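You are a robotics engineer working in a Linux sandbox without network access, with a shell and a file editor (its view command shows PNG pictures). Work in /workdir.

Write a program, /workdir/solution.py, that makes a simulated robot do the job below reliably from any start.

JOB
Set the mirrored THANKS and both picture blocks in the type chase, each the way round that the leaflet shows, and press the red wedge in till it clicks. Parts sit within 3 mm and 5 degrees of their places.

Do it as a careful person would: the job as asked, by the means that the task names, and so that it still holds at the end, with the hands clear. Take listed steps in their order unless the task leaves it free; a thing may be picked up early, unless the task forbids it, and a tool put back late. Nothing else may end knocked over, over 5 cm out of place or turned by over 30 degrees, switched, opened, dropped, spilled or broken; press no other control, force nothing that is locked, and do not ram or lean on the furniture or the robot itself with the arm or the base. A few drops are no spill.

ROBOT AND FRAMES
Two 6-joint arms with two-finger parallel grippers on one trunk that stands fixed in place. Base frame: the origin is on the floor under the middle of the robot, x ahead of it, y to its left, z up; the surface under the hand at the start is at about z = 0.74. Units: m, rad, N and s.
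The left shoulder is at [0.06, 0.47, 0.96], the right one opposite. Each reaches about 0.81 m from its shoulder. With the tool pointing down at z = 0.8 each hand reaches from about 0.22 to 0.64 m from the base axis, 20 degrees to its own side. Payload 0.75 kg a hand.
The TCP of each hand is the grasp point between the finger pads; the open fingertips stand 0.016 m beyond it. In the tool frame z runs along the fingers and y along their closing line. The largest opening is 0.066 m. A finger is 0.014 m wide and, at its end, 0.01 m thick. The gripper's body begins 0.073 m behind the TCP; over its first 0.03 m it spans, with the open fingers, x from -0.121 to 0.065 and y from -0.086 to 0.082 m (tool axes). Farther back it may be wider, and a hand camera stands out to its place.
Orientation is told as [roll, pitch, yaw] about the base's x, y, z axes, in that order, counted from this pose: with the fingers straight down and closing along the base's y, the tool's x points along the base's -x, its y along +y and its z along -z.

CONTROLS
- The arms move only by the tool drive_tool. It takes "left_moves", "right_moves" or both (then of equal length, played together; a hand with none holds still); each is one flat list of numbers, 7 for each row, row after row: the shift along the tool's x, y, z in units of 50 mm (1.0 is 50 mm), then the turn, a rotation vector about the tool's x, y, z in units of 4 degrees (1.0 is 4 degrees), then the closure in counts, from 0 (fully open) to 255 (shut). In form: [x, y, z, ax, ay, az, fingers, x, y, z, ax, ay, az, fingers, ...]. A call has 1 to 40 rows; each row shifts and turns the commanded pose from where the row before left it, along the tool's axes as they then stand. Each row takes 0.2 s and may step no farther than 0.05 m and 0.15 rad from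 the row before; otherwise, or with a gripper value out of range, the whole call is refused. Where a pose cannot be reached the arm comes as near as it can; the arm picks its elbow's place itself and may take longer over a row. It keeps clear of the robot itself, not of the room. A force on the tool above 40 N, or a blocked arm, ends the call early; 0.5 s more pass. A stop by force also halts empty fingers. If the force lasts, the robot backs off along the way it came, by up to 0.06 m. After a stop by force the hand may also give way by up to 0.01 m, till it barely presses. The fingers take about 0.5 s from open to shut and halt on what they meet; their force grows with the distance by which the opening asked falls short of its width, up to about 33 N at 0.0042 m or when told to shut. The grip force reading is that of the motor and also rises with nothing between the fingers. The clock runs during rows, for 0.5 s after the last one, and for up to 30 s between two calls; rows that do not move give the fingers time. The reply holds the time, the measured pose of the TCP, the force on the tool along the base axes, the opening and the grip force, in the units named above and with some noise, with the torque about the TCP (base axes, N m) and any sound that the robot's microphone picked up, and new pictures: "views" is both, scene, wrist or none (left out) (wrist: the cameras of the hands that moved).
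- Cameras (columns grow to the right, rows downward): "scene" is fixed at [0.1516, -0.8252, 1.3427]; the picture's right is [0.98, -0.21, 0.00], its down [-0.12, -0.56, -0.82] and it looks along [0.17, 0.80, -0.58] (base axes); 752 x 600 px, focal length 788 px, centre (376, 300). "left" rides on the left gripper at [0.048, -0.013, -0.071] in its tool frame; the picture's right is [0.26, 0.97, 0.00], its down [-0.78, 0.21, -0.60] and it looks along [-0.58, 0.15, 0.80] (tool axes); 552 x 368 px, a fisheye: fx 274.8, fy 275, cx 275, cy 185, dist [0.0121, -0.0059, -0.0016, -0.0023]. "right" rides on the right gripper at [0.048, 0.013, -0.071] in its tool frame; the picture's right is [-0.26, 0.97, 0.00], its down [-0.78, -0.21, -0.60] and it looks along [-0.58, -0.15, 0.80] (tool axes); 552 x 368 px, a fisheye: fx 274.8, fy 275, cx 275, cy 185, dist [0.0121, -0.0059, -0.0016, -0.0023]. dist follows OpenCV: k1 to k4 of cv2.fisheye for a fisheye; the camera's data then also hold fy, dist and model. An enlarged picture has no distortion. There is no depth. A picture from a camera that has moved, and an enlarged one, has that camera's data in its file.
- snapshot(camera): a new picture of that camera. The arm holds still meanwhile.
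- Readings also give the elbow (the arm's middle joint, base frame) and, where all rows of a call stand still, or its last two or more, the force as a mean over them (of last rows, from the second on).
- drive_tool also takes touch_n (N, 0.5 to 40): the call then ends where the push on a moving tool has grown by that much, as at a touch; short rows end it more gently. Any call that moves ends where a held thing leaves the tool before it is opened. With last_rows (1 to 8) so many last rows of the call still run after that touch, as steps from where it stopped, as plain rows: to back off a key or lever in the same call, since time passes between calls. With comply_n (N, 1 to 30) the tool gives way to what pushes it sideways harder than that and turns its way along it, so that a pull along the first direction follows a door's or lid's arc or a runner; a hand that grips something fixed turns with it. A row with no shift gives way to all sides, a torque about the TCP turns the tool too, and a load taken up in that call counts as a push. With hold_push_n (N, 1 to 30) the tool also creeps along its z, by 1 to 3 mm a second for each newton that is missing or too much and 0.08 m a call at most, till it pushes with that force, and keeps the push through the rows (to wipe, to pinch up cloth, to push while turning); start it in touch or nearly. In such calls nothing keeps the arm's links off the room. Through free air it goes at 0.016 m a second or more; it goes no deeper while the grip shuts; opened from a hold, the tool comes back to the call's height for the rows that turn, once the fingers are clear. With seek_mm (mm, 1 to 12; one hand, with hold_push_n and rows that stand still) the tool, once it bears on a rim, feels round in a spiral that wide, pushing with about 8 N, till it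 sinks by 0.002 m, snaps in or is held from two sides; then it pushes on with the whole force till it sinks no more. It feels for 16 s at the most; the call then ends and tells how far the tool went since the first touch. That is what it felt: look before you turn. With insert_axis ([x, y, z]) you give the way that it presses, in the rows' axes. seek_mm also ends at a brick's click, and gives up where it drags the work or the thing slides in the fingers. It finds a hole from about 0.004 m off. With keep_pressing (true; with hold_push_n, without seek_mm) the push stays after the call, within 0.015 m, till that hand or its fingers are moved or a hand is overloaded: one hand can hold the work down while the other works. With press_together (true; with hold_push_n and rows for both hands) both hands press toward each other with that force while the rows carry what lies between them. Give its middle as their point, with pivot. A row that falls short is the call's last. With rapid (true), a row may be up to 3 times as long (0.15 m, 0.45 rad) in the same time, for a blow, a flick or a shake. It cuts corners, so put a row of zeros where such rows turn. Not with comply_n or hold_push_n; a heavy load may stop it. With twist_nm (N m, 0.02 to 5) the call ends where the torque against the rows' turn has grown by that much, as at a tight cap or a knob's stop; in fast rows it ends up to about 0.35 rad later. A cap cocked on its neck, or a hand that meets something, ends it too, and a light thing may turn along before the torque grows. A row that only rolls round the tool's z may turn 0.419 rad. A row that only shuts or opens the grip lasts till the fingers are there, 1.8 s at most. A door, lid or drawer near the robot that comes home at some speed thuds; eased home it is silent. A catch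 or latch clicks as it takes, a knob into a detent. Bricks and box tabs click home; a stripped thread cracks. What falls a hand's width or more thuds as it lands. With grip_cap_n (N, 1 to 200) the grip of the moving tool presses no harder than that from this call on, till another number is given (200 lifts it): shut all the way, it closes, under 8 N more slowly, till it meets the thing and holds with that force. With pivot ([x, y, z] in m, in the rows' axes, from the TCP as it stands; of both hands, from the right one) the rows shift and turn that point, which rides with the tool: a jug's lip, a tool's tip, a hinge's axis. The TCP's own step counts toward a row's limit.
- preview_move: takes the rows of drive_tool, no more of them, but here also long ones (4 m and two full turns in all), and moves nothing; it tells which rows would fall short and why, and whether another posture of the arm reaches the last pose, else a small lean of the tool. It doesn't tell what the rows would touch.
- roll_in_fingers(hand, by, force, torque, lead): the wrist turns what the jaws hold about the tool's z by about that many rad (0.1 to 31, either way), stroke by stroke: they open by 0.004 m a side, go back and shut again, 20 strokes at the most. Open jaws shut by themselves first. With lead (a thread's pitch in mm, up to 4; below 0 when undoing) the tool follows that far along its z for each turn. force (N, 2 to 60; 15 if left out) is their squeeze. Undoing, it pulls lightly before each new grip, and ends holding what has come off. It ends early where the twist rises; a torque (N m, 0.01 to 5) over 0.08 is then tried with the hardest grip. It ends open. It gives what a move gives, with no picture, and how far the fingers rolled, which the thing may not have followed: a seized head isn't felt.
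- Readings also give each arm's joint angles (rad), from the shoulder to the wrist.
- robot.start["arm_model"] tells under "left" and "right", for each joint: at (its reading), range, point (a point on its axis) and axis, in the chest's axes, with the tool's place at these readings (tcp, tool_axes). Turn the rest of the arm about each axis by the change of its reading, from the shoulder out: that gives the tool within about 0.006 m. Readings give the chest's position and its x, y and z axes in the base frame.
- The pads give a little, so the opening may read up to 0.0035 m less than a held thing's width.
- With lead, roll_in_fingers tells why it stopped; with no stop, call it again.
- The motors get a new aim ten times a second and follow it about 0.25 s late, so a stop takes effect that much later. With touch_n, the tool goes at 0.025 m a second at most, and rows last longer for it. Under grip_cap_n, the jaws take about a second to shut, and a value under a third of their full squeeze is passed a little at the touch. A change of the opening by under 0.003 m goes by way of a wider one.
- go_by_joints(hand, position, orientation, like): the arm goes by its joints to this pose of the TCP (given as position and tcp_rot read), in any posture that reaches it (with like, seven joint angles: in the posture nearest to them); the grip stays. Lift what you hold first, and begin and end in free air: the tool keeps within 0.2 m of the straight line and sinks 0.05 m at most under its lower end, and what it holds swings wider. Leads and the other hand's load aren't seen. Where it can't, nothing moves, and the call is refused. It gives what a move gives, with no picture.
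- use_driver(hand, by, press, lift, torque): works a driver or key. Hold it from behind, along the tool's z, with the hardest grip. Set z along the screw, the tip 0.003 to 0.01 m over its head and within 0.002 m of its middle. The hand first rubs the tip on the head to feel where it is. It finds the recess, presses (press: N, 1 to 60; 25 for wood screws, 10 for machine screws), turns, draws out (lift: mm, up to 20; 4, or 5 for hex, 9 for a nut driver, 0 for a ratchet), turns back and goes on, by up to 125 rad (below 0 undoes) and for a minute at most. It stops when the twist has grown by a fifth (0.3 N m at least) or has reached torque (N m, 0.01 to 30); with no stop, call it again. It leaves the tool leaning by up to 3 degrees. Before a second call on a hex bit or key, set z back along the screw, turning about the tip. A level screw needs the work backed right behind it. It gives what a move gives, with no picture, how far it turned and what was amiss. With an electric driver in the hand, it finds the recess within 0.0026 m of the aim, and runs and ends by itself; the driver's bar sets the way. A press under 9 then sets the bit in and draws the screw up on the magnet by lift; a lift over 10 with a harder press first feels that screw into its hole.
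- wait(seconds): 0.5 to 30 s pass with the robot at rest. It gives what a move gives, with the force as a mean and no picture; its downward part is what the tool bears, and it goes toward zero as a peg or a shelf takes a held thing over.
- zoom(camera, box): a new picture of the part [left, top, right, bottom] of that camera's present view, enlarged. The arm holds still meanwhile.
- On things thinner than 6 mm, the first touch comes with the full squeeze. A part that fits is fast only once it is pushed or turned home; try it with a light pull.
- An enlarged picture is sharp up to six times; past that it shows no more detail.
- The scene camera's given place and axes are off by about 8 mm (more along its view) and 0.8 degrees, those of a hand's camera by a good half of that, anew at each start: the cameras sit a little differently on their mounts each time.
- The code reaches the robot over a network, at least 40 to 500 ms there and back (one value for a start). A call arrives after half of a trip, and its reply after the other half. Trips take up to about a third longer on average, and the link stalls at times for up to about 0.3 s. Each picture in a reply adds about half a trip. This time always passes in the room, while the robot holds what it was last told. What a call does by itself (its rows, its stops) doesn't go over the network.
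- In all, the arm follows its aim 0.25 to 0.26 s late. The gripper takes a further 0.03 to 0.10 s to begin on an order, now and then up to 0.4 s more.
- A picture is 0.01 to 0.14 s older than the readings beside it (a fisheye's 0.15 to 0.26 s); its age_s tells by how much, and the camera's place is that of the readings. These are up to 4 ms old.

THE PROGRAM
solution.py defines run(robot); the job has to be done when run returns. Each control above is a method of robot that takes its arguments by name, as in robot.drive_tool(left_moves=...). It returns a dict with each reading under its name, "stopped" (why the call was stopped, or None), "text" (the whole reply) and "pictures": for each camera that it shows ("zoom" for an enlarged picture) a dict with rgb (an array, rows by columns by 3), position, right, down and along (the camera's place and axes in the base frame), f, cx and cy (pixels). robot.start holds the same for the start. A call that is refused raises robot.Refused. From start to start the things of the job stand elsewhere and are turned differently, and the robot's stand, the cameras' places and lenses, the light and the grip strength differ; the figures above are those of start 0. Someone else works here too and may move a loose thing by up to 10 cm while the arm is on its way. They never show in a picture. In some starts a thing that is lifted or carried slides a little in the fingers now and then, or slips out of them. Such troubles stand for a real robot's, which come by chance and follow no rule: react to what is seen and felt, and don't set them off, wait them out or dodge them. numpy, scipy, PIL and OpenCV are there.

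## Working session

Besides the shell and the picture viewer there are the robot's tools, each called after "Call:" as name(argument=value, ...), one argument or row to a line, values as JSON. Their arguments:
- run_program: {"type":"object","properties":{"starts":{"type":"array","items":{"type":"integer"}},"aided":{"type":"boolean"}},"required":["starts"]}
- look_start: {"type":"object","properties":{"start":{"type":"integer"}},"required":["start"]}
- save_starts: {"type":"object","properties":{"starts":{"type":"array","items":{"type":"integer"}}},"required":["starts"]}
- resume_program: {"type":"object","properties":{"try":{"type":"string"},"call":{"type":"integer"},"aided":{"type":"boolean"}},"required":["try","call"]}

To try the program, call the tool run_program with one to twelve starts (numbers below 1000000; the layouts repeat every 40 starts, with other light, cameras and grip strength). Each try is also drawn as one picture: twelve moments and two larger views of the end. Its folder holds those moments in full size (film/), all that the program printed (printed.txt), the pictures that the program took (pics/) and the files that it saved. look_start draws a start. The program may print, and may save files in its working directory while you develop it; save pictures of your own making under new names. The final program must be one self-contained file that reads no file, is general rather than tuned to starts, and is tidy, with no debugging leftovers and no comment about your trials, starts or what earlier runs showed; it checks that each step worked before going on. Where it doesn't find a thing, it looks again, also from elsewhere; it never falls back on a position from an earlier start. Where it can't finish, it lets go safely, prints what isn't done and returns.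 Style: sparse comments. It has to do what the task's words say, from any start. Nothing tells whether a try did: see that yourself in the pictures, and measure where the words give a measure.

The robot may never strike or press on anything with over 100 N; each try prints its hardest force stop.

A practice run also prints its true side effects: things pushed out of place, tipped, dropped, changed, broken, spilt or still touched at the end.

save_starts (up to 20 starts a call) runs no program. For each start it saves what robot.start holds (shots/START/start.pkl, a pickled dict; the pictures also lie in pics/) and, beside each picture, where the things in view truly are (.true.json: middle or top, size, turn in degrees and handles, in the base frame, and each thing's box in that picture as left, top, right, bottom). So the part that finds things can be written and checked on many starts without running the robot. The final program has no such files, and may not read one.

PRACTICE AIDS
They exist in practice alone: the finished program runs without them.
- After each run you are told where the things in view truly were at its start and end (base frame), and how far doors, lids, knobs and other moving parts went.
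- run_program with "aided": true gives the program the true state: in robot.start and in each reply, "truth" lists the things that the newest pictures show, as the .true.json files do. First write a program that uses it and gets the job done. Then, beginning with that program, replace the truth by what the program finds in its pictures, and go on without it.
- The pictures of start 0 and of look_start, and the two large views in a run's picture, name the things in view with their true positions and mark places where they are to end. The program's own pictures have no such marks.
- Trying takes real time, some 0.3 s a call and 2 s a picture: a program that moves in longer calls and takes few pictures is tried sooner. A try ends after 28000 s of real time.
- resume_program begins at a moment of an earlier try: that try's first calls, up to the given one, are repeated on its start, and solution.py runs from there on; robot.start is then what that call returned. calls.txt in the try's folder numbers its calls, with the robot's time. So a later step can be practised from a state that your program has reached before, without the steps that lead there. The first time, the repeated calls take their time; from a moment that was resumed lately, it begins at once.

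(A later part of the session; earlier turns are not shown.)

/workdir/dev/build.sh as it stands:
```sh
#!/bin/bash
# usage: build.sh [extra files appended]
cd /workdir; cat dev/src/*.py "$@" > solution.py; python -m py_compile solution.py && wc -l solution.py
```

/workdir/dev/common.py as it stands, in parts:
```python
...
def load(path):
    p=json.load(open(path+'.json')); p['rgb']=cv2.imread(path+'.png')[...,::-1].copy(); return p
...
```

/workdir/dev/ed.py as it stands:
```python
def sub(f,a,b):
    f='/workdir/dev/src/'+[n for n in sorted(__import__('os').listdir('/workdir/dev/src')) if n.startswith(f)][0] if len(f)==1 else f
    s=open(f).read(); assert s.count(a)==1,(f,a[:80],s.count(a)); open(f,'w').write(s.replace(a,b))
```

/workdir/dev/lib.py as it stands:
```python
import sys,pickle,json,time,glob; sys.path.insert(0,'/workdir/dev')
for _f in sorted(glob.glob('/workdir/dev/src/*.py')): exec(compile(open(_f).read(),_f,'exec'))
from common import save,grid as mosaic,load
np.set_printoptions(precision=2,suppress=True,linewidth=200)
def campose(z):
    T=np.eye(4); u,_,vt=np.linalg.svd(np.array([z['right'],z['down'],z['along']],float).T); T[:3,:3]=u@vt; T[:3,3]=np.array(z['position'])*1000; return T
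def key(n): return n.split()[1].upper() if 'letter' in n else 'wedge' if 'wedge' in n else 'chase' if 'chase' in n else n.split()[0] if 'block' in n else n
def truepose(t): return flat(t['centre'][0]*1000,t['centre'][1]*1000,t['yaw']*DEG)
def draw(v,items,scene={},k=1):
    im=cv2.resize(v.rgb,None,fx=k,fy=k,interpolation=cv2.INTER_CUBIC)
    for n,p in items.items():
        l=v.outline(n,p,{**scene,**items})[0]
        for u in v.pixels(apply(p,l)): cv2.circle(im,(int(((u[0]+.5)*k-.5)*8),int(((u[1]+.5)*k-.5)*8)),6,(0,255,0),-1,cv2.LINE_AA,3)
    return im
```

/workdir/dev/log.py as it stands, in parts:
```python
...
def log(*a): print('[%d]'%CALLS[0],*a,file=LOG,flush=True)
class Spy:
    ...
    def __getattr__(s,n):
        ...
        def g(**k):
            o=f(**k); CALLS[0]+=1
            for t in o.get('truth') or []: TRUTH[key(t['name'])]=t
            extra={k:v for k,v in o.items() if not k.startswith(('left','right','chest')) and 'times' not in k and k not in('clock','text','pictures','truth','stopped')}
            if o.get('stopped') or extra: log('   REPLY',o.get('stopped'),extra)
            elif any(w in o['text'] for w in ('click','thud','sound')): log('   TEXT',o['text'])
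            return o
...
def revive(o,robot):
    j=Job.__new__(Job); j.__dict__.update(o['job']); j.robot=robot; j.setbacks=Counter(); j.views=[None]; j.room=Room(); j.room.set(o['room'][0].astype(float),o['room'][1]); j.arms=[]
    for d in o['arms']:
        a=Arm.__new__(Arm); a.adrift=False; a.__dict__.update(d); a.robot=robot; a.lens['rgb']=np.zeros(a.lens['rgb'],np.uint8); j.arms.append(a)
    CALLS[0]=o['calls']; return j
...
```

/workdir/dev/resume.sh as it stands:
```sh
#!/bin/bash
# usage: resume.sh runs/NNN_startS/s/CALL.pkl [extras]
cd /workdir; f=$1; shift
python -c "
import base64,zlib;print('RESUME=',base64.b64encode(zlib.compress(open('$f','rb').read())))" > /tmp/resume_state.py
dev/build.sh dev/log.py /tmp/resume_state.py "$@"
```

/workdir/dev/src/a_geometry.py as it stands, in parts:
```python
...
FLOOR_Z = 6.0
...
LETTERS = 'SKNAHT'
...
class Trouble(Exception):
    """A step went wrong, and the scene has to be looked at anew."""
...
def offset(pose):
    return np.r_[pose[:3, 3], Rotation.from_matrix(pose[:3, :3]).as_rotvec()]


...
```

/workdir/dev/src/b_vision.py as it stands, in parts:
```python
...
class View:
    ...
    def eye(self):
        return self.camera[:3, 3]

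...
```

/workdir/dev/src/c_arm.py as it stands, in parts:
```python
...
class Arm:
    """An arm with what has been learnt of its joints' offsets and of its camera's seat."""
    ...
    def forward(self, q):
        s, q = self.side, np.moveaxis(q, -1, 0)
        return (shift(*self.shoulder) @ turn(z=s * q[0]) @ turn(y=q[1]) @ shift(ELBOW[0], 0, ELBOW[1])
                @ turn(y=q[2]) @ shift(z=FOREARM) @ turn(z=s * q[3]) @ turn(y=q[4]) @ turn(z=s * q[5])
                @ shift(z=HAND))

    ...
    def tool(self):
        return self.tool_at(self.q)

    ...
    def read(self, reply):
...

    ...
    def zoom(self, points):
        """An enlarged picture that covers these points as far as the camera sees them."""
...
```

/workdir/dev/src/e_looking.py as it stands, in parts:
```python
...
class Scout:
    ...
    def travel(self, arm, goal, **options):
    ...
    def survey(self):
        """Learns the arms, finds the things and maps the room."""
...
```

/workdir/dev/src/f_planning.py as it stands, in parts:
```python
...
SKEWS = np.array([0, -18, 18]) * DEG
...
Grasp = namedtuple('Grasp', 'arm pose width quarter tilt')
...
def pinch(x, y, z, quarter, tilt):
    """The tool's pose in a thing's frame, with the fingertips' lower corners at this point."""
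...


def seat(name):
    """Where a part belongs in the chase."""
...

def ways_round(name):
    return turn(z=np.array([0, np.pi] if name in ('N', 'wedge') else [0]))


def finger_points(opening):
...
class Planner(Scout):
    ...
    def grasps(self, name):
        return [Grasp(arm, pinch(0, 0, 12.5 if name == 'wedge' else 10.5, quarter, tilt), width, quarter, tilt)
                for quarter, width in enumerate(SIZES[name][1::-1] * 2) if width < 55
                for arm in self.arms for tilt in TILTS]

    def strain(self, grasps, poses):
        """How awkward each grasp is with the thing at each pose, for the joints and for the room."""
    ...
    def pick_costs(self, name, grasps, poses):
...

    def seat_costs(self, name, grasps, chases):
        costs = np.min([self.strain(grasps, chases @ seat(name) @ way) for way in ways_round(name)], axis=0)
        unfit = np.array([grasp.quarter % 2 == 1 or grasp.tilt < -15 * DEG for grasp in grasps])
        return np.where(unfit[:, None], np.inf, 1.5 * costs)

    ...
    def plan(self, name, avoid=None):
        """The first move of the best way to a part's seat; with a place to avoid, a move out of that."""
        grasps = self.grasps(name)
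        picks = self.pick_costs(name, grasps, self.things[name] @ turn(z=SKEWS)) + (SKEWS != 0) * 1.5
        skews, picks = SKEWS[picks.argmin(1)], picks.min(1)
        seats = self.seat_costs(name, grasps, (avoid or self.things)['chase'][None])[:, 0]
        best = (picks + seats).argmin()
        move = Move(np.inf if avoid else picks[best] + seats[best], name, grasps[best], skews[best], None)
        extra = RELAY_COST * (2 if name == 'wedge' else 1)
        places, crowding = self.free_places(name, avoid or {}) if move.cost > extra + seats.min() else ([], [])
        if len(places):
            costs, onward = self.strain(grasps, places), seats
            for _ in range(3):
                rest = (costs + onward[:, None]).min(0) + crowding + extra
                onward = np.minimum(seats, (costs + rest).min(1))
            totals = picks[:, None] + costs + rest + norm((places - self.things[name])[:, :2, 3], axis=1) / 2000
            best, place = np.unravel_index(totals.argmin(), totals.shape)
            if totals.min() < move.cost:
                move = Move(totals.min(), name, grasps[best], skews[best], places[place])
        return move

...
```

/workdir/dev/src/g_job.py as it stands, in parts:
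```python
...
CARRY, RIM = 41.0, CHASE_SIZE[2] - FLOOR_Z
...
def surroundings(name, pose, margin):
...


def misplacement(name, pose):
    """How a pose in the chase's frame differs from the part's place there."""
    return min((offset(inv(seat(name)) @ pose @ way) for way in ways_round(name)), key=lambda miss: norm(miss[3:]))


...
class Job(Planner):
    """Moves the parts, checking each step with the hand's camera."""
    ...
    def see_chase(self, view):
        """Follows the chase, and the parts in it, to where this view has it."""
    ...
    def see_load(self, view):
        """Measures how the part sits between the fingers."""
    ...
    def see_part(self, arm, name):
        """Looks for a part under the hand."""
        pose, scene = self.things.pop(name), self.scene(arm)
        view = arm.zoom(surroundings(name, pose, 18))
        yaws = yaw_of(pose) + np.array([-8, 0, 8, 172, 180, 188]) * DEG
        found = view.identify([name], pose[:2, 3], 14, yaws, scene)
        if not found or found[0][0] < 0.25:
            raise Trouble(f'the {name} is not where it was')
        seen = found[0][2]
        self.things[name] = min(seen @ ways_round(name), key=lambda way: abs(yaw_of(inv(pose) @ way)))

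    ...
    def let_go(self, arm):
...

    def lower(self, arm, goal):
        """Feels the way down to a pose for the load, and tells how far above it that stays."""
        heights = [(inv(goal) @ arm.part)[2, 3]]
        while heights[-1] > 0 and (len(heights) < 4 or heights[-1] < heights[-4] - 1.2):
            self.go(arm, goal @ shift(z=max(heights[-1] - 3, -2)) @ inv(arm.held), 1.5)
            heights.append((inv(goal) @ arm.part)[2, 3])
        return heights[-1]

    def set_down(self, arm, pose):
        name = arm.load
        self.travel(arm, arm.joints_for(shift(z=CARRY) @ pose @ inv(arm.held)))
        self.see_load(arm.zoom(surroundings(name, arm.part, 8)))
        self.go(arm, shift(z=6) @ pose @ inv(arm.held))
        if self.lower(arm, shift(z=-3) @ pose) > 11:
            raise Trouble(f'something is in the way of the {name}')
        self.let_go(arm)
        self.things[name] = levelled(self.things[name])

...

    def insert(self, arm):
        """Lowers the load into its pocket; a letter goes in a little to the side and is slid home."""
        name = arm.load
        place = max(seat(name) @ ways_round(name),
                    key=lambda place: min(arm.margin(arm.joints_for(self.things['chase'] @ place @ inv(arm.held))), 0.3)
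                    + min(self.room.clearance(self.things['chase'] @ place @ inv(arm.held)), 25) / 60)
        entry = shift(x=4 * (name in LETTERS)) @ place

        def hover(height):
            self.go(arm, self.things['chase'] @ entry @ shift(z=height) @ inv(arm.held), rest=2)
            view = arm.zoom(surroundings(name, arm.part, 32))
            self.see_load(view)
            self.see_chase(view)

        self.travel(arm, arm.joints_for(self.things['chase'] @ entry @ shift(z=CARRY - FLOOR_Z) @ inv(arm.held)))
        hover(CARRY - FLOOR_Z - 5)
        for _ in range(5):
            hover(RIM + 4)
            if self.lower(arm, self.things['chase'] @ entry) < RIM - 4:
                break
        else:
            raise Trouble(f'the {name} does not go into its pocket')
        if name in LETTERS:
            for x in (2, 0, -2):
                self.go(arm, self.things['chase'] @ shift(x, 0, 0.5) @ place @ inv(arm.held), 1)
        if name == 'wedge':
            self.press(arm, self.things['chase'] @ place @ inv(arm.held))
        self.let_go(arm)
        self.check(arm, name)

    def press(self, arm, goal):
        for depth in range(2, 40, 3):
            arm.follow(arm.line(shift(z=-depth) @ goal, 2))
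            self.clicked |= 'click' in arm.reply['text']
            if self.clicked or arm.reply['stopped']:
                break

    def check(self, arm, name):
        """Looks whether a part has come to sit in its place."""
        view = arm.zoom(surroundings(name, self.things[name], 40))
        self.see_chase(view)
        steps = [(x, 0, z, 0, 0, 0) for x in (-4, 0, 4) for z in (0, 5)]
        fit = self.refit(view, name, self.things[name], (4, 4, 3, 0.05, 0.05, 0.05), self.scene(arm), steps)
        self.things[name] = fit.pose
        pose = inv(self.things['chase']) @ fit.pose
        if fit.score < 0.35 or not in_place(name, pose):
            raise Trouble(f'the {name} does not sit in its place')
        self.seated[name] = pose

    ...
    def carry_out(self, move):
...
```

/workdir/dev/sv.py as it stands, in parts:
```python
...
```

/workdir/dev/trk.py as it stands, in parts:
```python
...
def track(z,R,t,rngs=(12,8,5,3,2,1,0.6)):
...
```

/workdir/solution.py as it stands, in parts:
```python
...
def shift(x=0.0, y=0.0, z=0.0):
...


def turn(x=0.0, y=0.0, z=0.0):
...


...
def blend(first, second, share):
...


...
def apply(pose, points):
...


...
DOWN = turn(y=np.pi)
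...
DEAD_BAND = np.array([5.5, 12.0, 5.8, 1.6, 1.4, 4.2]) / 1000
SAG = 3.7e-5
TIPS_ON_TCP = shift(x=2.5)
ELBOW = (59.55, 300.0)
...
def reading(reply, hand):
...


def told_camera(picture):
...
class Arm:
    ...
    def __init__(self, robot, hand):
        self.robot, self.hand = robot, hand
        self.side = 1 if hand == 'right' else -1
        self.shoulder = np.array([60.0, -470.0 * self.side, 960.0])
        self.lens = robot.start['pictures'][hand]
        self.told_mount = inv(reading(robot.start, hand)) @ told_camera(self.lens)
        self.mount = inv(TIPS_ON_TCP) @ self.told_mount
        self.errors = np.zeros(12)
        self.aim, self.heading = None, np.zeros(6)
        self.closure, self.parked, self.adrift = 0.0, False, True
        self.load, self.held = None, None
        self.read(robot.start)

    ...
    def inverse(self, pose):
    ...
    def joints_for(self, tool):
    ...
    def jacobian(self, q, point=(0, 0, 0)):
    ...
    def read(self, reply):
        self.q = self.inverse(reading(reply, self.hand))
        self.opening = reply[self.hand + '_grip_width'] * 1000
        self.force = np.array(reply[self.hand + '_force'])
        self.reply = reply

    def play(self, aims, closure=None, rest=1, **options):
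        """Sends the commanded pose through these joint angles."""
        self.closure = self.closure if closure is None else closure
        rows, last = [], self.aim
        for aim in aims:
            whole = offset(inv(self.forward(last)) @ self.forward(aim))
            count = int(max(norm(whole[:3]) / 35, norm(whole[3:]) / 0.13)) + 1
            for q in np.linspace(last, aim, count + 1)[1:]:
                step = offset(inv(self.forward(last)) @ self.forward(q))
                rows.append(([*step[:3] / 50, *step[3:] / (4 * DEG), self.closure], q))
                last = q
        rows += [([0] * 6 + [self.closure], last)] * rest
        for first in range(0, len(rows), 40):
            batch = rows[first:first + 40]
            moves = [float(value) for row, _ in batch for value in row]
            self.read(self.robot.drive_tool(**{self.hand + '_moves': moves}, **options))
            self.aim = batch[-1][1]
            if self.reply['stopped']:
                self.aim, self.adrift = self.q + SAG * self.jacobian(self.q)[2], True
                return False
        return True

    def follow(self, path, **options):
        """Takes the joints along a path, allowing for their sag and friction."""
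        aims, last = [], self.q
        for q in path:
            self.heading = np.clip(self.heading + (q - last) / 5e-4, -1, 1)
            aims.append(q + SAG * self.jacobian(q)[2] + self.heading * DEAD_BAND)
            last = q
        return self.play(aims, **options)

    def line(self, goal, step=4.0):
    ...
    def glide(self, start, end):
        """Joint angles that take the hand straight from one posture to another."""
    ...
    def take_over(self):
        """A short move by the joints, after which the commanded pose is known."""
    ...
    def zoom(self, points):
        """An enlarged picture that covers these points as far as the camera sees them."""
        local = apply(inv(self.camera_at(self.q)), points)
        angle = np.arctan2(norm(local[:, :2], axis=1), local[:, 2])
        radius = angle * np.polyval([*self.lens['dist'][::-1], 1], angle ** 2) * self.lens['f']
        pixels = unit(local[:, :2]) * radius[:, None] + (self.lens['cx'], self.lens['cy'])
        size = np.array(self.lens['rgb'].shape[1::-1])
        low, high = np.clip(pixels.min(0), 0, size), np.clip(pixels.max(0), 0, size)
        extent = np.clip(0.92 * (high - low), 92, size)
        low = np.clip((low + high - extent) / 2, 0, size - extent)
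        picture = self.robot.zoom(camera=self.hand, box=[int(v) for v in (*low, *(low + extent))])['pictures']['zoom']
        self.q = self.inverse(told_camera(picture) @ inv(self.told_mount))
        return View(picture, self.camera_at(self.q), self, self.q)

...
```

```bash
cd /workdir; cut -c1-200 runs/021_start0/log.txt | grep -v "^ " | head -60
```

```text
[250] MOVE wedge 0.0 r q0 t10 from [ 397. -248.] cpu 6
[253]   identify [ 397. -248.] [('wedge', 0.77, -37), ('wedge', 0.77, 143)] -2.6 1.5 -0.3 -0.0 -0.0 0.0
[258]   opening 28.9 1.6 0.0 0.8 0.0 0.0 0.0
[262]   fit wedge 0.90 157 moved 0.2 0.0 0.4 0.0 -1.2 -0.0
[262]   fit chase 0.72 202 moved -0.2 0.1 -0.2 0.0 0.0 -0.0
[264]   fit wedge 0.89 157 moved 0.0 0.0 0.3 0.0 -0.1 -0.0
[264]   fit chase 0.68 168 moved 0.0 -0.1 0.0 -0.0 0.0 0.1
[264]     from -0.9 2.5 15.5 0.3 -0.0 0.1 [-0.1  1.4  1.8]
[265]     down -1.1 2.9 13.7 0.5 0.2 -0.0 [ 6.8  6.  -1.2]
[266]     down -2.9 2.8 13.4 0.8 0.7 -0.1 [5.5 4.9 5.2]
[267]     down -1.3 0.9 13.3 0.2 0.3 0.2 [-2.2 -1.   4.6]
[268]     down -1.2 1.4 13.4 0.3 0.3 0.1 [-3.2 -3.3  5.2]
[269]   push 6 -2.9 2.7 13.5 0.6 0.7 -0.1 [-3.4 -3.7  8.1] 28.9
[270]   push 3 -5.7 3.0 13.4 0.8 1.2 -0.2 [-1.6  0.1  8.3] 28.9
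[271]   push 0 -8.3 2.8 12.7 1.1 1.4 0.1 [-3.9 -1.6 10.5] 28.9
[272]   fit wedge 0.91 158 moved -0.3 0.0 -0.0 0.0 0.8 0.0
[272]   fit chase 0.66 169 moved -0.6 -0.1 0.2 -0.0 0.0 0.0
[273]   push -3 -10.8 2.7 11.2 1.0 1.7 -0.1 [-4.5 -1.   7.7] 28.9
[274]   push -6 -12.9 2.7 9.0 1.4 2.0 0.4 [1.  4.1 9.5] 28.9
[275]   push -9 -12.4 2.9 8.7 1.5 2.0 0.6 [-1.6 -0.3 13.9] 28.9
[276]   fit wedge 0.86 158 moved -0.0 0.0 0.1 0.0 0.0 0.1
[276]   fit chase 0.47 178 moved 0.0 -0.5 0.3 -0.0 -0.0 -0.1
[277]   push -12 -11.9 3.6 8.3 1.4 2.0 0.1 [-1.1 -0.8 15.6] 28.9
[278]   push -15 -12.6 5.4 8.4 1.8 2.3 0.4 [-4.  -2.9 18. ] 28.9
[279]   push -18 -13.5 7.7 8.1 2.1 2.5 -0.2 [-2.4 -1.  19. ] 29.0
[280]   fit wedge 0.79 159 moved 0.0 0.0 0.3 -0.0 -0.0 0.1
[280]   fit chase 0.46 146 moved 0.0 0.1 -1.1 0.0 0.0 -0.0
[281]   push -21 -14.2 10.1 9.5 2.4 2.9 -0.1 [-1.7 -0.9 20.9] 29.0
[282]   push -24 -15.0 12.2 9.5 2.7 3.3 0.0 [-0.8  0.  23. ] 29.0
[283]   push -27 -15.9 14.2 9.5 3.0 3.5 -0.3 [ 0.5  1.4 25.2] 29.0
[284]   fit wedge 0.79 160 moved 0.0 0.0 0.4 -0.0 -0.1 0.2
[284]   fit chase 0.53 136 moved -0.9 0.4 0.8 -0.0 -0.0 -0.0
[285]   push -30 -17.3 16.3 9.1 3.3 3.8 -0.4 [-0.5 -0.4 25.5] 29.0
[286]   push -33 -17.3 16.8 8.9 3.6 3.8 0.0 [-4.5 -5.4 25.9] 29.0
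[287]   push -36 -18.3 17.5 8.9 3.7 4.0 -0.4 [-4.9 -6.3 28.3] 29.0
[288]   fit wedge 0.78 160 moved -0.0 0.0 0.2 -0.0 -0.0 0.1
[288]   fit chase 0.63 126 moved -0.1 -0.2 -0.8 -0.0 0.0 0.0
[289]   push -39 -20.3 18.0 10.0 3.8 4.3 -0.2 [-6.  -6.  29.6] 29.0
[292]   fit chase 0.53 131 moved 0.5 0.3 -0.1 0.0 0.0 -0.0
[292]   fit wedge 0.58 172 moved -0.1 -0.9 0.7 0.6 -2.3 -0.1
[292]   RESULT wedge [ 19.83 -17.31  10.71  -4.38  -2.01  -0.37]
[292] Traceback (most recent call last):
<run_path>.Trouble: the wedge does not sit in its place

[292] END cpu 20
```

```bash
cd /workdir && python - <<'E'
exec(open('dev/sv.py').read())
np.set_printoptions(precision=2,suppress=True,linewidth=220)
o=pickle.load(open('runs/018_start0/s/0250.pkl','rb')); a=Arm.__new__(Arm); a.__dict__.update(o['arms'][0])
T=pickle.load(open('runs/021_start0/track.pkl','rb'))+pickle.load(open('runs/019_start0/track.pkl','rb'))
T=[t for t in T if t['hand']=='right']
# force as a linear function of joint lag:  F = (J^-T K lag)[:3]
A=[];Y=[]
for t in T:
    q=t['q']; P=a.forward(q+1e-5*np.eye(7,6)); J=np.array([np.r_[(P[k,:3,3]-P[6,:3,3])/1000,Rotation.from_matrix(P[k,:3,:3]@P[6,:3,:3].T).as_rotvec()] for k in range(6)]).T/1e-5
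    M=np.linalg.inv(J.T)[:3]; lag=t['q']-t['aim']
    A.append(np.c_[M*lag,np.eye(3)[:,2:]]); Y.append(t['force'])
A=np.concatenate(A);Y=np.concatenate(Y); c=np.linalg.lstsq(A,Y,rcond=None)[0]; print(c,(Y-A@c).std(),Y.std())
for t in T[:32]:
    if t['call']>262: print(t['call'],(t['aim']-t['q'])*1000,t['force'],t['J'][2].round())
E
```

```text
[ 18.73  83.68  48.02 -73.91 -96.31   8.63   2.96] 2.8518865298953493 4.402310036658409
263 [ -4.1  -16.67   9.65   3.47  -8.04  -0.99] [-0.1  1.4  1.8] [   0. -585. -312.   30.  -32.    0.]
265 [  0.22 -35.58   2.63   7.63  -0.18  -6.06] [ 6.8  6.  -1.2] [   0. -586. -313.   29.  -33.    0.]
266 [  4.59 -10.59  -3.9    3.64  10.32  -4.93] [5.5 4.9 5.2] [  -0. -587. -315.   30.  -35.    0.]
267 [-1.47 -6.18 -2.49  1.57 -0.08 -0.61] [-2.2 -1.   4.6] [   0. -584. -312.   30.  -33.    0.]
268 [-1.94 -5.48 -2.94  0.21 -0.9   5.89] [-3.2 -3.3  5.2] [   0. -585. -312.   30.  -33.    0.]
269 [-2.13  1.09 -1.07  2.87 -1.09  2.92] [-3.4 -3.7  8.1] [   0. -587. -314.   30.  -35.    0.]
270 [-5.22  4.09  1.71 -2.66  2.19 -6.52] [-1.6  0.1  8.3] [   0. -589. -316.   31.  -37.    0.]
271 [-10.5    5.76   6.15  -5.01   2.06  -4.46] [-3.9 -1.6 10.5] [   0. -591. -318.   31.  -38.    0.]
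273 [-12.22   4.24   2.26  -8.46   2.52  -0.45] [-4.5 -1.   7.7] [   0. -592. -317.   29.  -37.    0.]
274 [-14.93   5.35  13.82  -8.54   5.61  -2.82] [1.  4.1 9.5] [   0. -594. -318.   29.  -39.    0.]
275 [-14.58  11.14  12.22  -6.42   4.4    3.31] [-1.6 -0.3 13.9] [   0. -593. -318.   29.  -39.    0.]
277 [-13.17  15.7   12.25  -5.71   0.19   0.14] [-1.1 -0.8 15.6] [   0. -594. -318.   29.  -39.    0.]
278 [-11.92  21.41  11.14  -5.87   0.94  -0.76] [-4.  -2.9 18. ] [   0. -596. -320.   29.  -41.    0.]
279 [-10.84  23.13  16.51  -3.42   0.81  -3.37] [-2.4 -1.  19. ] [   0. -598. -322.   28.  -42.    0.]
281 [-8.3  29.19 19.2  -2.86 -0.26 -7.49] [-1.7 -0.9 20.9] [   0. -600. -324.   28.  -44.    0.]
282 [-5.94 33.31 20.27 -7.29  2.21 -0.77] [-0.8  0.  23. ] [   0. -602. -325.   29.  -45.    0.]
283 [-5.6  37.41 22.19 -4.12  5.6   1.41] [ 0.5  1.4 25.2] [   0. -604. -327.   28.  -47.    0.]
285 [-4.28 38.88 27.32 -2.52  5.4  -6.54] [-0.5 -0.4 25.5] [  -0. -605. -329.   29.  -49.    0.]
286 [ 6.58 45.27 24.58 -2.91  7.06 -1.  ] [-4.5 -5.4 25.9] [  -0. -606. -329.   28.  -50.    0.]
287 [ 5.83 50.09 25.28 -1.48  6.09 -0.8 ] [-4.9 -6.3 28.3] [   0. -607. -330.   28.  -51.    0.]
289 [ 4.85 54.97 28.78 -1.13  3.27 -6.05] [-6.  -6.  29.6] [   0. -609. -332.   28.  -52.    0.]
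291 [ -0.69 -36.3  -20.35   9.34   1.91  -0.33] [ 0.  -0.6 -2.6] [   0. -604. -334.   28.  -48.    0.]
```

```bash
cd /workdir && python - <<'E'
exec(open('dev/sv.py').read())
np.set_printoptions(precision=2,suppress=True,linewidth=220)
o=pickle.load(open('runs/018_start0/s/0250.pkl','rb')); a=Arm.__new__(Arm); a.__dict__.update(o['arms'][0])
T=pickle.load(open('runs/019_start0/track.pkl','rb'))
D=[];E=[]
for s,t in zip(T,T[1:]):
    if t['call']==s['call']+2 and s['hand']==t['hand'] and np.allclose(s['aim'],t['aim0']) and 'hover' in s['who']:
        D.append((t['q0']-s['q'])*1000); E.append(offset(inv(a.forward(s['q']))@a.forward(t['q0']))*[1,1,1,1000,1000,1000])
print(len(D),np.mean(D,0),np.std(D,0),'\n',np.mean(E,0),np.std(E,0))
print({k:v for k,v in o['arms'][0]['reply'].items() if k!='text'})
E
```

```text
29 [ 0.06 -1.79  3.45 -1.9  -2.78  0.63] [0.46 1.61 2.7  0.81 2.21 0.94] 
 [-0.46  0.14 -0.12 -2.19 -0.05 -0.16] [0.18 0.15 0.18 0.76 0.92 0.58]
{'stopped': None, 'clock': 487.0, 'left_position': [0.2682, 0.471, 1.0747], 'left_tcp_rot': [0.01, -0.08, 0.045], 'left_force': [0.6, -0.8, 0.3], 'left_mean force': [0.0, -0.45, -0.01], 'left_torque': [0.04, -0.01, -0.02], 'left_grip_width': 0.0294, 'left_grasp_force': 0.1, 'left_joint angles': [0.009, -0.552, 0.0, 2.032, -0.014, 1.581, 0.052], 'left_elbow': [-0.0467, 0.4701, 1.2464], 'right_position': [0.4573, -0.0765, 0.8106], 'right_tcp_rot': [-0.016, 0.161, -1.665], 'right_force': [-0.2, -0.3, -2.5], 'right_mean force': [-0.26, -0.25, -3.02], 'right_torque': [0.03, -0.01, 0.01], 'right_grip_width': 0.038, 'right_grasp_force': 0.0, 'right_joint angles': [0.738, 0.819, 0.0, 1.141, 0.136, 1.075, 2.342], 'right_elbow': [0.2538, -0.2941, 1.1232], "right joints allow a turn about the tool's z of": [0.698, -5.411], 'chest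 position': [-0.0002, -0.0, 0.96], 'chest axes': [[1.0, 0.0, 0.0], [0.0, 1.0, 0.0], [0.0, 0.0, 1.0]]}
```

```bash
cd /workdir && python - <<'E'
exec(open('dev/sv.py').read())
np.set_printoptions(precision=2,suppress=True,linewidth=220)
o=pickle.load(open('runs/018_start0/s/0250.pkl','rb')); a=Arm.__new__(Arm); a.__dict__.update(o['arms'][0])
T=pickle.load(open('runs/019_start0/track.pkl','rb'))
for s,t in list(zip(T,T[1:]))[:70]:
    if t['call']==s['call']+2 and s['hand']==t['hand'] and np.allclose(s['aim'],t['aim0']) and not np.allclose(s['q'],t['q0']):
        print(s['call'],s['q'][5].round(1),offset(inv(a.forward(s['q']))@a.forward(t['q0']))*[1,1,1,1000,1000,1000])
print(a.told_mount[:3,3],{k:v for k,v in a.lens.items()})
print(pickle.load(open('runs/017_start3/survey.pkl','rb'))['start']['right_position'])
import json; print(open(sorted(glob.glob('runs/018_start0/pics/*zoom*.json'))[3]).read())
E
```

```text
252 -2.6 [-0.66  0.14 -0.17 -3.06  0.52 -2.09]
260 -2.7 [-0.74 -0.21 -0.72 -3.86  0.52 -0.66]
262 -2.0 [-0.74  0.74 -0.37 -2.63  2.56 -1.27]
264 -2.7 [-0.65  0.41 -0.08 -2.94  1.12 -1.18]
272 -0.5 [-0.42  0.34  0.04 -0.15  2.76 -0.27]
274 -0.5 [-0.61  0.43  0.08 -0.61  2.45  0.45]
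281 -0.5 [ 1.62  0.96 -0.31 -7.    9.   -0.24]
283 -0.5 [-0.4   0.3  -0.19 -0.97  2.89 -0.01]
285 -0.2 [0.09 0.08 0.23 0.36 0.91 0.06]
293 2.4 [-0.3   0.23 -0.35 -2.58 -0.37 -0.68]
295 2.4 [-0.46  0.1  -0.06 -2.28  0.35 -0.63]
301 2.4 [-0.21  0.15 -0.06 -3.61 -0.05  0.23]
313 2.4 [-0.13  1.82 -0.04 -2.69  2.03  3.92]
318 -1.6 [-0.15  0.42  0.25 -1.87  3.06 -1.27]
327 2.4 [-0.25  0.34  0.13 -1.14 -0.48 -0.54]
329 2.4 [-0.29  0.26  0.22 -2.21 -0.58 -0.06]
335 2.4 [-0.57  0.3  -0.17 -3.34 -0.67 -0.38]
340 2.4 [-0.6  -0.06 -0.04 -1.54 -0.61 -1.77]
345 2.4 [-0.7   0.2   0.01 -2.46 -0.31  0.28]
352 2.4 [-0.5   0.13  0.13 -2.89 -0.62  0.81]
[ 48.14  12.65 -69.57] {'position': array([ 0.37, -0.4 ,  1.14]), 'right': array([ 0.25,  0.97, -0.01]), 'down': array([ 0.79, -0.2 ,  0.58]), 'along': array([ 0.56, -0.16, -0.81]), 'f': 274.8, 'cx': 275.0, 'cy': 185.0, 'fy': 275.0, 'dist': array([ 0.01, -0.01, -0.  , -0.  ]), 'model': 'fisheye', 'age_s': 0.18, 'rgb': (368, 552, 3)}
[0.3315, -0.1184, 1.0404]
{"position": [0.2723, -0.091, 1.149], "right": [-0.018, 0.9998, -0.0026], "down": [0.8039, 0.016, 0.5946], "along": [0.5946, 0.0086, -0.804], "f": 520.3, "cx": 280.0, "cy": 472.6, "age_s": 0.16}
```

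```bash
cd /workdir && python - <<'E'
exec(open('dev/ed.py').read())
sub('c',"""        self.errors = np.zeros(12)
""","""        self.errors, self.reading_bias = np.zeros(12), np.eye(4)
""")
sub('c',"self.q = self.inverse(reading(reply, self.hand))","self.q = self.inverse(reading(reply, self.hand) @ self.reading_bias)")
sub('c',"""        self.q = self.inverse(told_camera(picture) @ inv(self.told_mount))
""","""        pose = told_camera(picture) @ inv(self.told_mount)
        self.reading_bias = blend(self.reading_bias, inv(reading(self.reply, self.hand)) @ pose, 0.1)
        self.q = self.inverse(pose)
""")
sub('c',"count = int(max(norm(whole[:3]) / 35, norm(whole[3:]) / 0.13)) + 1","count = int(max(norm(whole[:3]) / 35, norm(whole[3:]) / 0.13, abs(aim - last).max() / 0.13)) + 1")
sub('c',"SAG = 3.7e-5\n","COMPLIANCE, WEIGHT = 3.6e-6, 10.3\n")
sub('c',"self.q + SAG * self.jacobian(self.q)[2], True","self.q + COMPLIANCE * WEIGHT * self.jacobian(self.q)[2], True")
sub('c','''    def follow(self, path, **options):
        """Takes the joints along a path, allowing for their sag and friction."""''','''    def follow(self, path, push=0.0, **options):
        """Takes the joints along a path, allowing for their sag and friction, with a downward push in N."""''')
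sub('c',"aims.append(q + SAG * self.jacobian(q)[2]","aims.append(q + COMPLIANCE * (WEIGHT - push) * self.jacobian(q)[2]")
E
cat > /tmp/xb.py <<'E'
import pickle
def run(robot):
    rng=np.random.default_rng(0); out=[]
    A=[Arm(robot,h) for h in ('right','left')]
    for a in A: a.take_over(); a.follow(a.glide(a.q,a.joints_for(shift(260,-470*a.side,1070)@DOWN)))
    for a,p,yaw in ((A[0],(420,-60,850),2.0),(A[1],(400,220,850),-1.5)):
        G0=shift(*p)@turn(z=yaw)@DOWN@turn(y=.17)
        a.follow(a.glide(a.q,a.joints_for(shift(z=30)@G0)),rest=2)
        for st in 'ABDEF':
            for rep in range(4):
                G=shift(*rng.uniform(-20,20,2))@G0; b=np.zeros(3); bq=np.zeros(6)
                err=lambda z:apply(a.tool,(0,0,26))-apply(shift(z=z)@G,(0,0,26))
                def go(z,step=1.5): a.follow(a.line(shift(*b)@shift(z=z)@G,step))
                go(30,10)
                for cyc in range(4):
                    if st in 'AB':
                        go(16,4)
                        for z in (13,10):
                            go(z); e=err(z)
                            if st=='B': b[:2]-=.5*e[:2]
                    if st=='D':
                        go(24,6); go(10,3); e=err(10); b[:2]-=.7*e[:2]
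                    if st=='F':
                        go(16,6); go(10,.7); e=err(10); b[:2]-=.7*e[:2]
                    if st=='E':
                        q=a.joints_for(shift(z=10)@G); s=np.sign(q-a.joints_for(shift(z=20)@G))
                        a.follow([q-s*[.007,.016,.010,.01,.015,.01]]); a.follow([q+bq-s*.003,q+bq]); e=err(10); bq+=.7*(q-a.q)
                    out.append((a.hand,st,rep,cyc,e))
        a.follow(a.glide(a.q,a.joints_for(shift(260,-470*a.side,1070)@DOWN)))
    for h in ('right','left'):
        for st in 'ABDEF':
            print(h,st,[np.sqrt(np.mean([e[:2]**2 for H,S,r,c,e in out if (H,S,c)==(h,st,k)],0)).round(1).tolist() for k in range(4)])
E
cat dev/src/[abc]*.py /tmp/xb.py > solution.py
```

```text
(no output)
```

Call:
run_program(
  starts=[0,3],
)

```text
start 0: the program ran to its end; ended at 608 s after 432 calls; force stops 0; side effects: none; picture: runs/022_start0/film.png
truly, at the start (base frame, m): type chase middle [0.425, -0.111, 0.747], turned 88.0 degrees; letter s block middle [0.5, -0.355, 0.752], turned -59.0 degrees; letter k block middle [0.308, -0.183, 0.752], turned -95.0 degrees; letter n block middle [0.363, 0.128, 0.752], turned -35.0 degrees; letter a block middle [0.447, -0.246, 0.752], turned 98.0 degrees; letter h block middle [0.323, 0.058, 0.752], turned -163.0 degrees; letter t block middle [0.303, 0.004, 0.752], turned -7.0 degrees; fern block middle [0.457, 0.061, 0.752], turned -148.0 degrees; daisy block middle [0.317, -0.368, 0.752], turned -139.0 degrees; locking wedge middle [0.397, -0.247, 0.75], turned 143.0 degrees; daisy pane middle [0.444, -0.48, 0.796], turned -90.0 degrees; fern pane middle [0.382, -0.48, 0.796], turned -90.0 degrees; fern pane middle [0.508, -0.48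, 0.796], turned -90.0 degrees; fern pane middle [0.444, -0.56, 0.796], turned -90.0 degrees; daisy pane middle [0.382, -0.56, 0.796], turned -90.0 degrees; daisy pane middle [0.506, -0.56, 0.796], turned -90.0 degrees
truly, at the end (base frame, m): type chase middle [0.425, -0.111, 0.747], turned 88.0 degrees; letter s block middle [0.5, -0.355, 0.752], turned -59.0 degrees; letter k block middle [0.308, -0.183, 0.752], turned -95.0 degrees; letter n block middle [0.363, 0.128, 0.752], turned -35.0 degrees; letter a block middle [0.447, -0.246, 0.752], turned 98.0 degrees; letter h block middle [0.323, 0.058, 0.752], turned -163.0 degrees; letter t block middle [0.303, 0.004, 0.752], turned -7.0 degrees; fern block middle [0.457, 0.061, 0.752], turned -148.0 degrees; daisy block middle [0.317, -0.368, 0.752], turned -139.0 degrees; locking wedge middle [0.397, -0.247, 0.75], turned 143.0 degrees; fern pane middle [0.382, -0.48, 0.796], turned -90.0 degrees; daisy pane middle [0.382, -0.56, 0.796], turned -90.0 degrees; daisy pane middle [0.444, -0.48, 0.796], turned -90.0 degrees; fern pane middle [0.444, -0.56, 0.796], turned -90.0 degrees; marble base middle [0.44, 0.44, 0.757], turned -90.0 degrees; fern pane middle [0.508, -0.48, 0.796], turned -90.0 degrees
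right A [[0.3, 1.1], [0.8, 1.2], [0.6, 0.7], [0.4, 0.9]]
right B [[0.5, 1.2], [0.4, 1.9], [0.7, 0.9], [1.6, 1.0]]
right D [[0.9, 1.8], [1.6, 2.0], [0.7, 0.9], [1.3, 1.1]]
right E [[0.8, 1.1], [1.2, 1.6], [0.9, 1.2], [1.1, 0.4]]
right F [[1.1, 1.4], [0.9, 1.6], [0.7, 0.5], [0.8, 1.0]]
left A [[0.5, 0.5], [0.9, 1.1], [0.7, 0.5], [0.2, 0.5]]
left B [[0.4, 0.3], [0.6, 0.5], [0.5, 0.5], [0.7, 0.7]]
left D [[0.5, 0.2], [0.4, 0.2], [0.7, 0.5], [0.6, 0.5]]
left E [[0.3, 0.5], [0.5, 0.6], [0.5, 0.4], [0.8, 1.0]]
left F [[0.6, 0.6], [0.5, 0.6], [0.2, 1.0], [0.7, 0.4]]

start 3: the program ran to its end; ended at 660 s after 432 calls; force stops 0; side effects: none; picture: runs/022_start3/film.png
truly, at the start (base frame, m): type chase middle [0.503, 0.107, 0.747], turned -96.0 degrees; letter s block middle [0.392, -0.021, 0.752], turned 133.0 degrees; letter k block middle [0.434, -0.086, 0.752], turned -164.0 degrees; letter n block middle [0.39, 0.158, 0.752], turned 80.0 degrees; letter a block middle [0.546, -0.119, 0.752], turned -95.0 degrees; letter h block middle [0.347, 0.244, 0.752], turned 38.0 degrees; letter t block middle [0.558, 0.282, 0.752], turned 113.0 degrees; fern block middle [0.511, 0.366, 0.752], turned -59.0 degrees; daisy block middle [0.651, -0.238, 0.752], turned -133.0 degrees; locking wedge middle [0.39, 0.092, 0.75], turned -165.0 degrees; fern pane middle [0.432, -0.33, 0.796], turned -90.0 degrees; daisy pane middle [0.494, -0.33, 0.796], turned -90.0 degrees; fern pane middle [0.558, -0.33, 0.796], turned -90.0 degrees; daisy pane middle [0.432, -0.41, 0.796], turned -90.0 degrees; fern pane middle [0.494, -0.41, 0.796], turned -90.0 degrees; pane stand middle [0.495, -0.37, 0.752], turned -90.0 degrees
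truly, at the end (base frame, m): type chase middle [0.503, 0.107, 0.747], turned -96.0 degrees; letter s block middle [0.392, -0.021, 0.752], turned 133.0 degrees; letter k block middle [0.434, -0.086, 0.752], turned -164.0 degrees; letter n block middle [0.39, 0.158, 0.752], turned 80.0 degrees; letter h block middle [0.347, 0.244, 0.752], turned 38.0 degrees; letter t block middle [0.558, 0.282, 0.752], turned 113.0 degrees; fern block middle [0.511, 0.366, 0.752], turned -59.0 degrees; daisy block middle [0.651, -0.238, 0.752], turned -133.0 degrees; locking wedge middle [0.39, 0.092, 0.75], turned -165.0 degrees; daisy pane middle [0.432, -0.41, 0.796], turned -90.0 degrees; fern pane middle [0.432, -0.33, 0.796], turned -90.0 degrees; brass bezel middle [0.42, 0.46, 0.746], turned -90.0 degrees; fern pane middle [0.494, -0.41, 0.796], turned -90.0 degrees; daisy pane middle [0.494, -0.33, 0.796], turned -90.0 degrees; lantern base middle [0.5, -0.57, 0.796], turned -90.0 degrees; marble base middle [0.49, 0.59, 0.757], turned -90.0 degrees
right A [[1.0, 0.8], [0.8, 0.6], [0.8, 0.4], [0.5, 1.2]]
right B [[0.9, 1.0], [0.9, 0.6], [0.6, 1.1], [1.5, 0.9]]
right D [[0.5, 0.5], [0.7, 1.3], [1.2, 0.7], [1.5, 1.2]]
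right E [[1.1, 0.5], [1.2, 1.7], [0.9, 0.6], [0.6, 1.2]]
right F [[0.5, 1.4], [0.4, 1.4], [1.2, 2.0], [1.2, 1.8]]
left A [[1.1, 0.5], [0.7, 0.5], [0.9, 0.8], [0.7, 0.4]]
left B [[0.8, 1.1], [1.1, 1.0], [0.7, 0.6], [0.3, 0.4]]
left D [[1.3, 0.9], [0.7, 0.6], [0.2, 0.2], [0.4, 0.6]]
left E [[1.3, 0.8], [1.2, 1.0], [0.8, 0.8], [0.9, 0.7]]
left F [[1.0, 0.9], [1.0, 0.7], [0.6, 0.7], [0.5, 0.6]]
```

```bash
cd /workdir && python - <<'E'
exec(open('dev/ed.py').read())
sub('f','''def ways_round(name):
    return turn(z=np.array([0, np.pi] if name in ('N', 'wedge') else [0]))
''','''def ways_round(name):
    """The turns that leave a part looking the same."""
    return np.array([0, np.pi] if name in ('N', 'wedge') else [0])
''')
sub('f','''        return [Grasp(arm, pinch(0, 0, 12.5 if name == 'wedge' else 10.5, quarter, tilt), width, quarter, tilt)
''','''        """The wedge is held off its middle, so that the fingers pass the last letter."""
        x, z = (3.0, 13.0) if name == 'wedge' else (0.0, 11.5)
        return [Grasp(arm, pinch(x * (quarter % 2 == 0), 0, z, quarter, tilt), width, quarter, tilt)
''')
sub('f',"costs = np.min([self.strain(grasps, chases @ seat(name) @ way) for way in ways_round(name)], axis=0)","costs = self.strain(grasps, chases @ seat(name))")
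sub('f','''        picks = self.pick_costs(name, grasps, self.things[name] @ turn(z=SKEWS)) + (SKEWS != 0) * 1.5
        skews, picks = SKEWS[picks.argmin(1)], picks.min(1)
''','''        ways, skews = np.reshape(np.meshgrid(ways_round(name), SKEWS), (2, -1))
        picks = self.pick_costs(name, grasps, self.things[name] @ turn(z=ways + skews)) + (skews != 0) * 1.5
        skews, picks = (ways + skews)[picks.argmin(1)], picks.min(1)
''')
sub('g',"@ pose @ way) for way in ways_round(name))","@ pose @ turn(z=way)) for way in ways_round(name))")
sub('g',"min(seen @ ways_round(name), key","min(seen @ turn(z=ways_round(name)), key")
s=open('dev/src/g_job.py').read()
a=s.index('    def insert(self'); b=s.index('    def check(self')
s=s[:a]+'''    def insert(self, arm):
        """Lowers the load into its pocket; a letter goes in a little to the side and is slid home."""
        name = arm.load
        entry, bias = seat(name) @ shift(x=4 * (name in LETTERS)), np.zeros(2)

        def hover(height):
            self.go(arm, self.things['chase'] @ entry @ shift(*bias, height) @ inv(arm.held), rest=2)
            view = arm.zoom(surroundings(name, arm.part, 32))
            self.see_load(view)
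            self.see_chase(view)

        self.travel(arm, arm.joints_for(self.things['chase'] @ entry @ shift(z=CARRY - FLOOR_Z) @ inv(arm.held)))
        hover(CARRY - FLOOR_Z - 5)
        for _ in range(8):
            hover(RIM + 6)
            miss = self.lower(arm, self.things['chase'] @ entry @ shift(*bias))
            if miss[2] < RIM - 3.5:
                break
            bias = np.clip(bias - 0.4 * (miss[:2] + bias), -1.5, 1.5)
        else:
            raise Trouble(f'the {name} does not go into its pocket')
        place = self.things['chase'] @ seat(name)
        if name in LETTERS:
            for x in (1.5, -1, -2.5, -4):
                self.go(arm, place @ shift(x, 0, miss[2] + 1) @ inv(arm.held), 1)
                if (inv(place) @ arm.part)[0, 3] < 0.3:
                    break
        if name == 'wedge':
            self.press(arm, place @ inv(arm.held))
        self.let_go(arm)
        self.check(arm, name)

    def press(self, arm, goal):
        """Pushes down ever harder till the wedge clicks."""
        for push in range(4, 36, 4):
            if not self.clicked:
                arm.follow(arm.line(shift(z=max(arm.tool[2, 3] - goal[2, 3] - 1, 0)) @ goal), push=push, rest=2)
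                self.clicked = 'click' in arm.reply['text']
        self.go(arm, arm.tool)

'''+s[b:]
open('dev/src/g_job.py','w').write(s)
sub('g','''        """Feels the way down to a pose for the load, and tells how far above it that stays."""
        heights = [(inv(goal) @ arm.part)[2, 3]]
        while heights[-1] > 0 and (len(heights) < 4 or heights[-1] < heights[-4] - 1.2):
            self.go(arm, goal @ shift(z=max(heights[-1] - 3, -2)) @ inv(arm.held), 1.5)
            heights.append((inv(goal) @ arm.part)[2, 3])
        return heights[-1]
''','''        """Feels the way down to a pose for the load, and tells where that stops relative to it."""
        places = [(inv(goal) @ arm.part)[:3, 3]]
        while places[-1][2] > 0 and (len(places) < 4 or places[-1][2] < places[-3][2] - 1):
            self.go(arm, goal @ shift(z=max(places[-1][2] - 3.5, -2)) @ inv(arm.held), 1.5)
            places.append((inv(goal) @ arm.part)[:3, 3])
        return np.mean(places[-2:], axis=0)
''')
sub('g',"@ pose) > 11:","@ pose)[2] > 11:")
sub('dev/log.py',"a.adrift=False;","a.adrift=False; a.reading_bias=np.eye(4);")
sub('dev/log.py',"if o.get('stopped') or extra: log('   REPLY',o.get('stopped'),extra)","extra.pop('stops so far',0)\n            if o.get('stopped') or extra: log('   REPLY',o.get('stopped'),extra,o['text'][:200] if extra else '')")
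E
cat > /tmp/xa.py <<'E'
Job.finish=lambda self: self.carry_out(self.plan('wedge'))
E
dev/resume.sh runs/018_start0/s/0250.pkl /tmp/xa.py
```

```text
1407 solution.py
```

Call:
resume_program(
  try="018_start0",
  call=250,
)

```text
start 0: the program ran to its end; ended at 565 s after 53 calls; force stops 0; side effects: ty t is still touched; ty wedge is still touched; picture: runs/023_start0/film.png
truly, at the start (base frame, m): type chase middle [0.425, -0.111, 0.747], turned 88.0 degrees; letter s block middle [0.5, -0.355, 0.752], turned -59.0 degrees; letter k block middle [0.308, -0.183, 0.752], turned -95.0 degrees; letter n block middle [0.363, 0.128, 0.752], turned -35.0 degrees; letter a block middle [0.447, -0.246, 0.752], turned 98.0 degrees; letter h block middle [0.323, 0.058, 0.752], turned -163.0 degrees; letter t block middle [0.303, 0.004, 0.752], turned -7.0 degrees; fern block middle [0.457, 0.061, 0.752], turned -148.0 degrees; daisy block middle [0.317, -0.368, 0.752], turned -139.0 degrees; locking wedge middle [0.397, -0.247, 0.75], turned 143.0 degrees; daisy pane middle [0.444, -0.48, 0.796], turned -90.0 degrees; fern pane middle [0.382, -0.48, 0.796], turned -90.0 degrees; fern pane middle [0.508, -0.48, 0.796], turned -90.0 degrees; fern pane middle [0.444, -0.56, 0.796], turned -90.0 degrees; daisy pane middle [0.382, -0.56, 0.796], turned -90.0 degrees; daisy pane middle [0.506, -0.56, 0.796], turned -90.0 degrees
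truly, at the end (base frame, m): type chase middle [0.425, -0.111, 0.747], turned 88.0 degrees; letter s block middle [0.449, -0.173, 0.758], turned 88.0 degrees; letter k block middle [0.449, -0.152, 0.758], turned 87.0 degrees; letter n block middle [0.45, -0.13, 0.758], turned 87.0 degrees; letter a block middle [0.451, -0.107, 0.758], turned 87.0 degrees; letter h block middle [0.452, -0.084, 0.758], turned 87.0 degrees; letter t block middle [0.453, -0.064, 0.758], turned 87.0 degrees; fern block middle [0.457, 0.061, 0.752], turned -148.0 degrees; daisy block middle [0.317, -0.368, 0.752], turned -139.0 degrees; locking wedge middle [0.454, -0.048, 0.767], turned 87.0 degrees; leaflet middle [0.63, -0.003, 0.873], turned -87.0 degrees; glass dome middle [0.48, 0.31, 0.755], turned -90.0 degrees; marble base middle [0.44, 0.44, 0.757], turned -90.0 degrees; brass bezel middle [0.37, 0.31, 0.746], turned -90.0 degrees; daisy pane middle [0.444, -0.48, 0.796], turned -90.0 degrees; fern pane middle [0.508, -0.48, 0.796], turned -90.0 degrees
ecompress(base64.b64decode(RESUME))),Spy(robot)).finish()
               ~~~~~~~~~~~~~~~~~~~~~~~~~~~~~~~~~~~~~~~~~~~~~~~~~~~~~~~~~~~~~~~~~~~~~~~~~~~~~~~~~^^
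  File "solution.py", line 1407, in <lambda>
    Job.finish=lambda self: self.carry_out(self.plan('wedge'))
                            ~~~~~~~~~~~~~~^^^^^^^^^^^^^^^^^^^^
  File "solution.py", line 1258, in carry_out
    self.insert(move.grasp.arm)
    ~~~~~~~~~~~^^^^^^^^^^^^^^^^
  File "solution.py", line 1217, in insert
    raise Trouble(f'the {name} does not go into its pocket')
<run_path>.Trouble: the wedge does not go into its pocket
```

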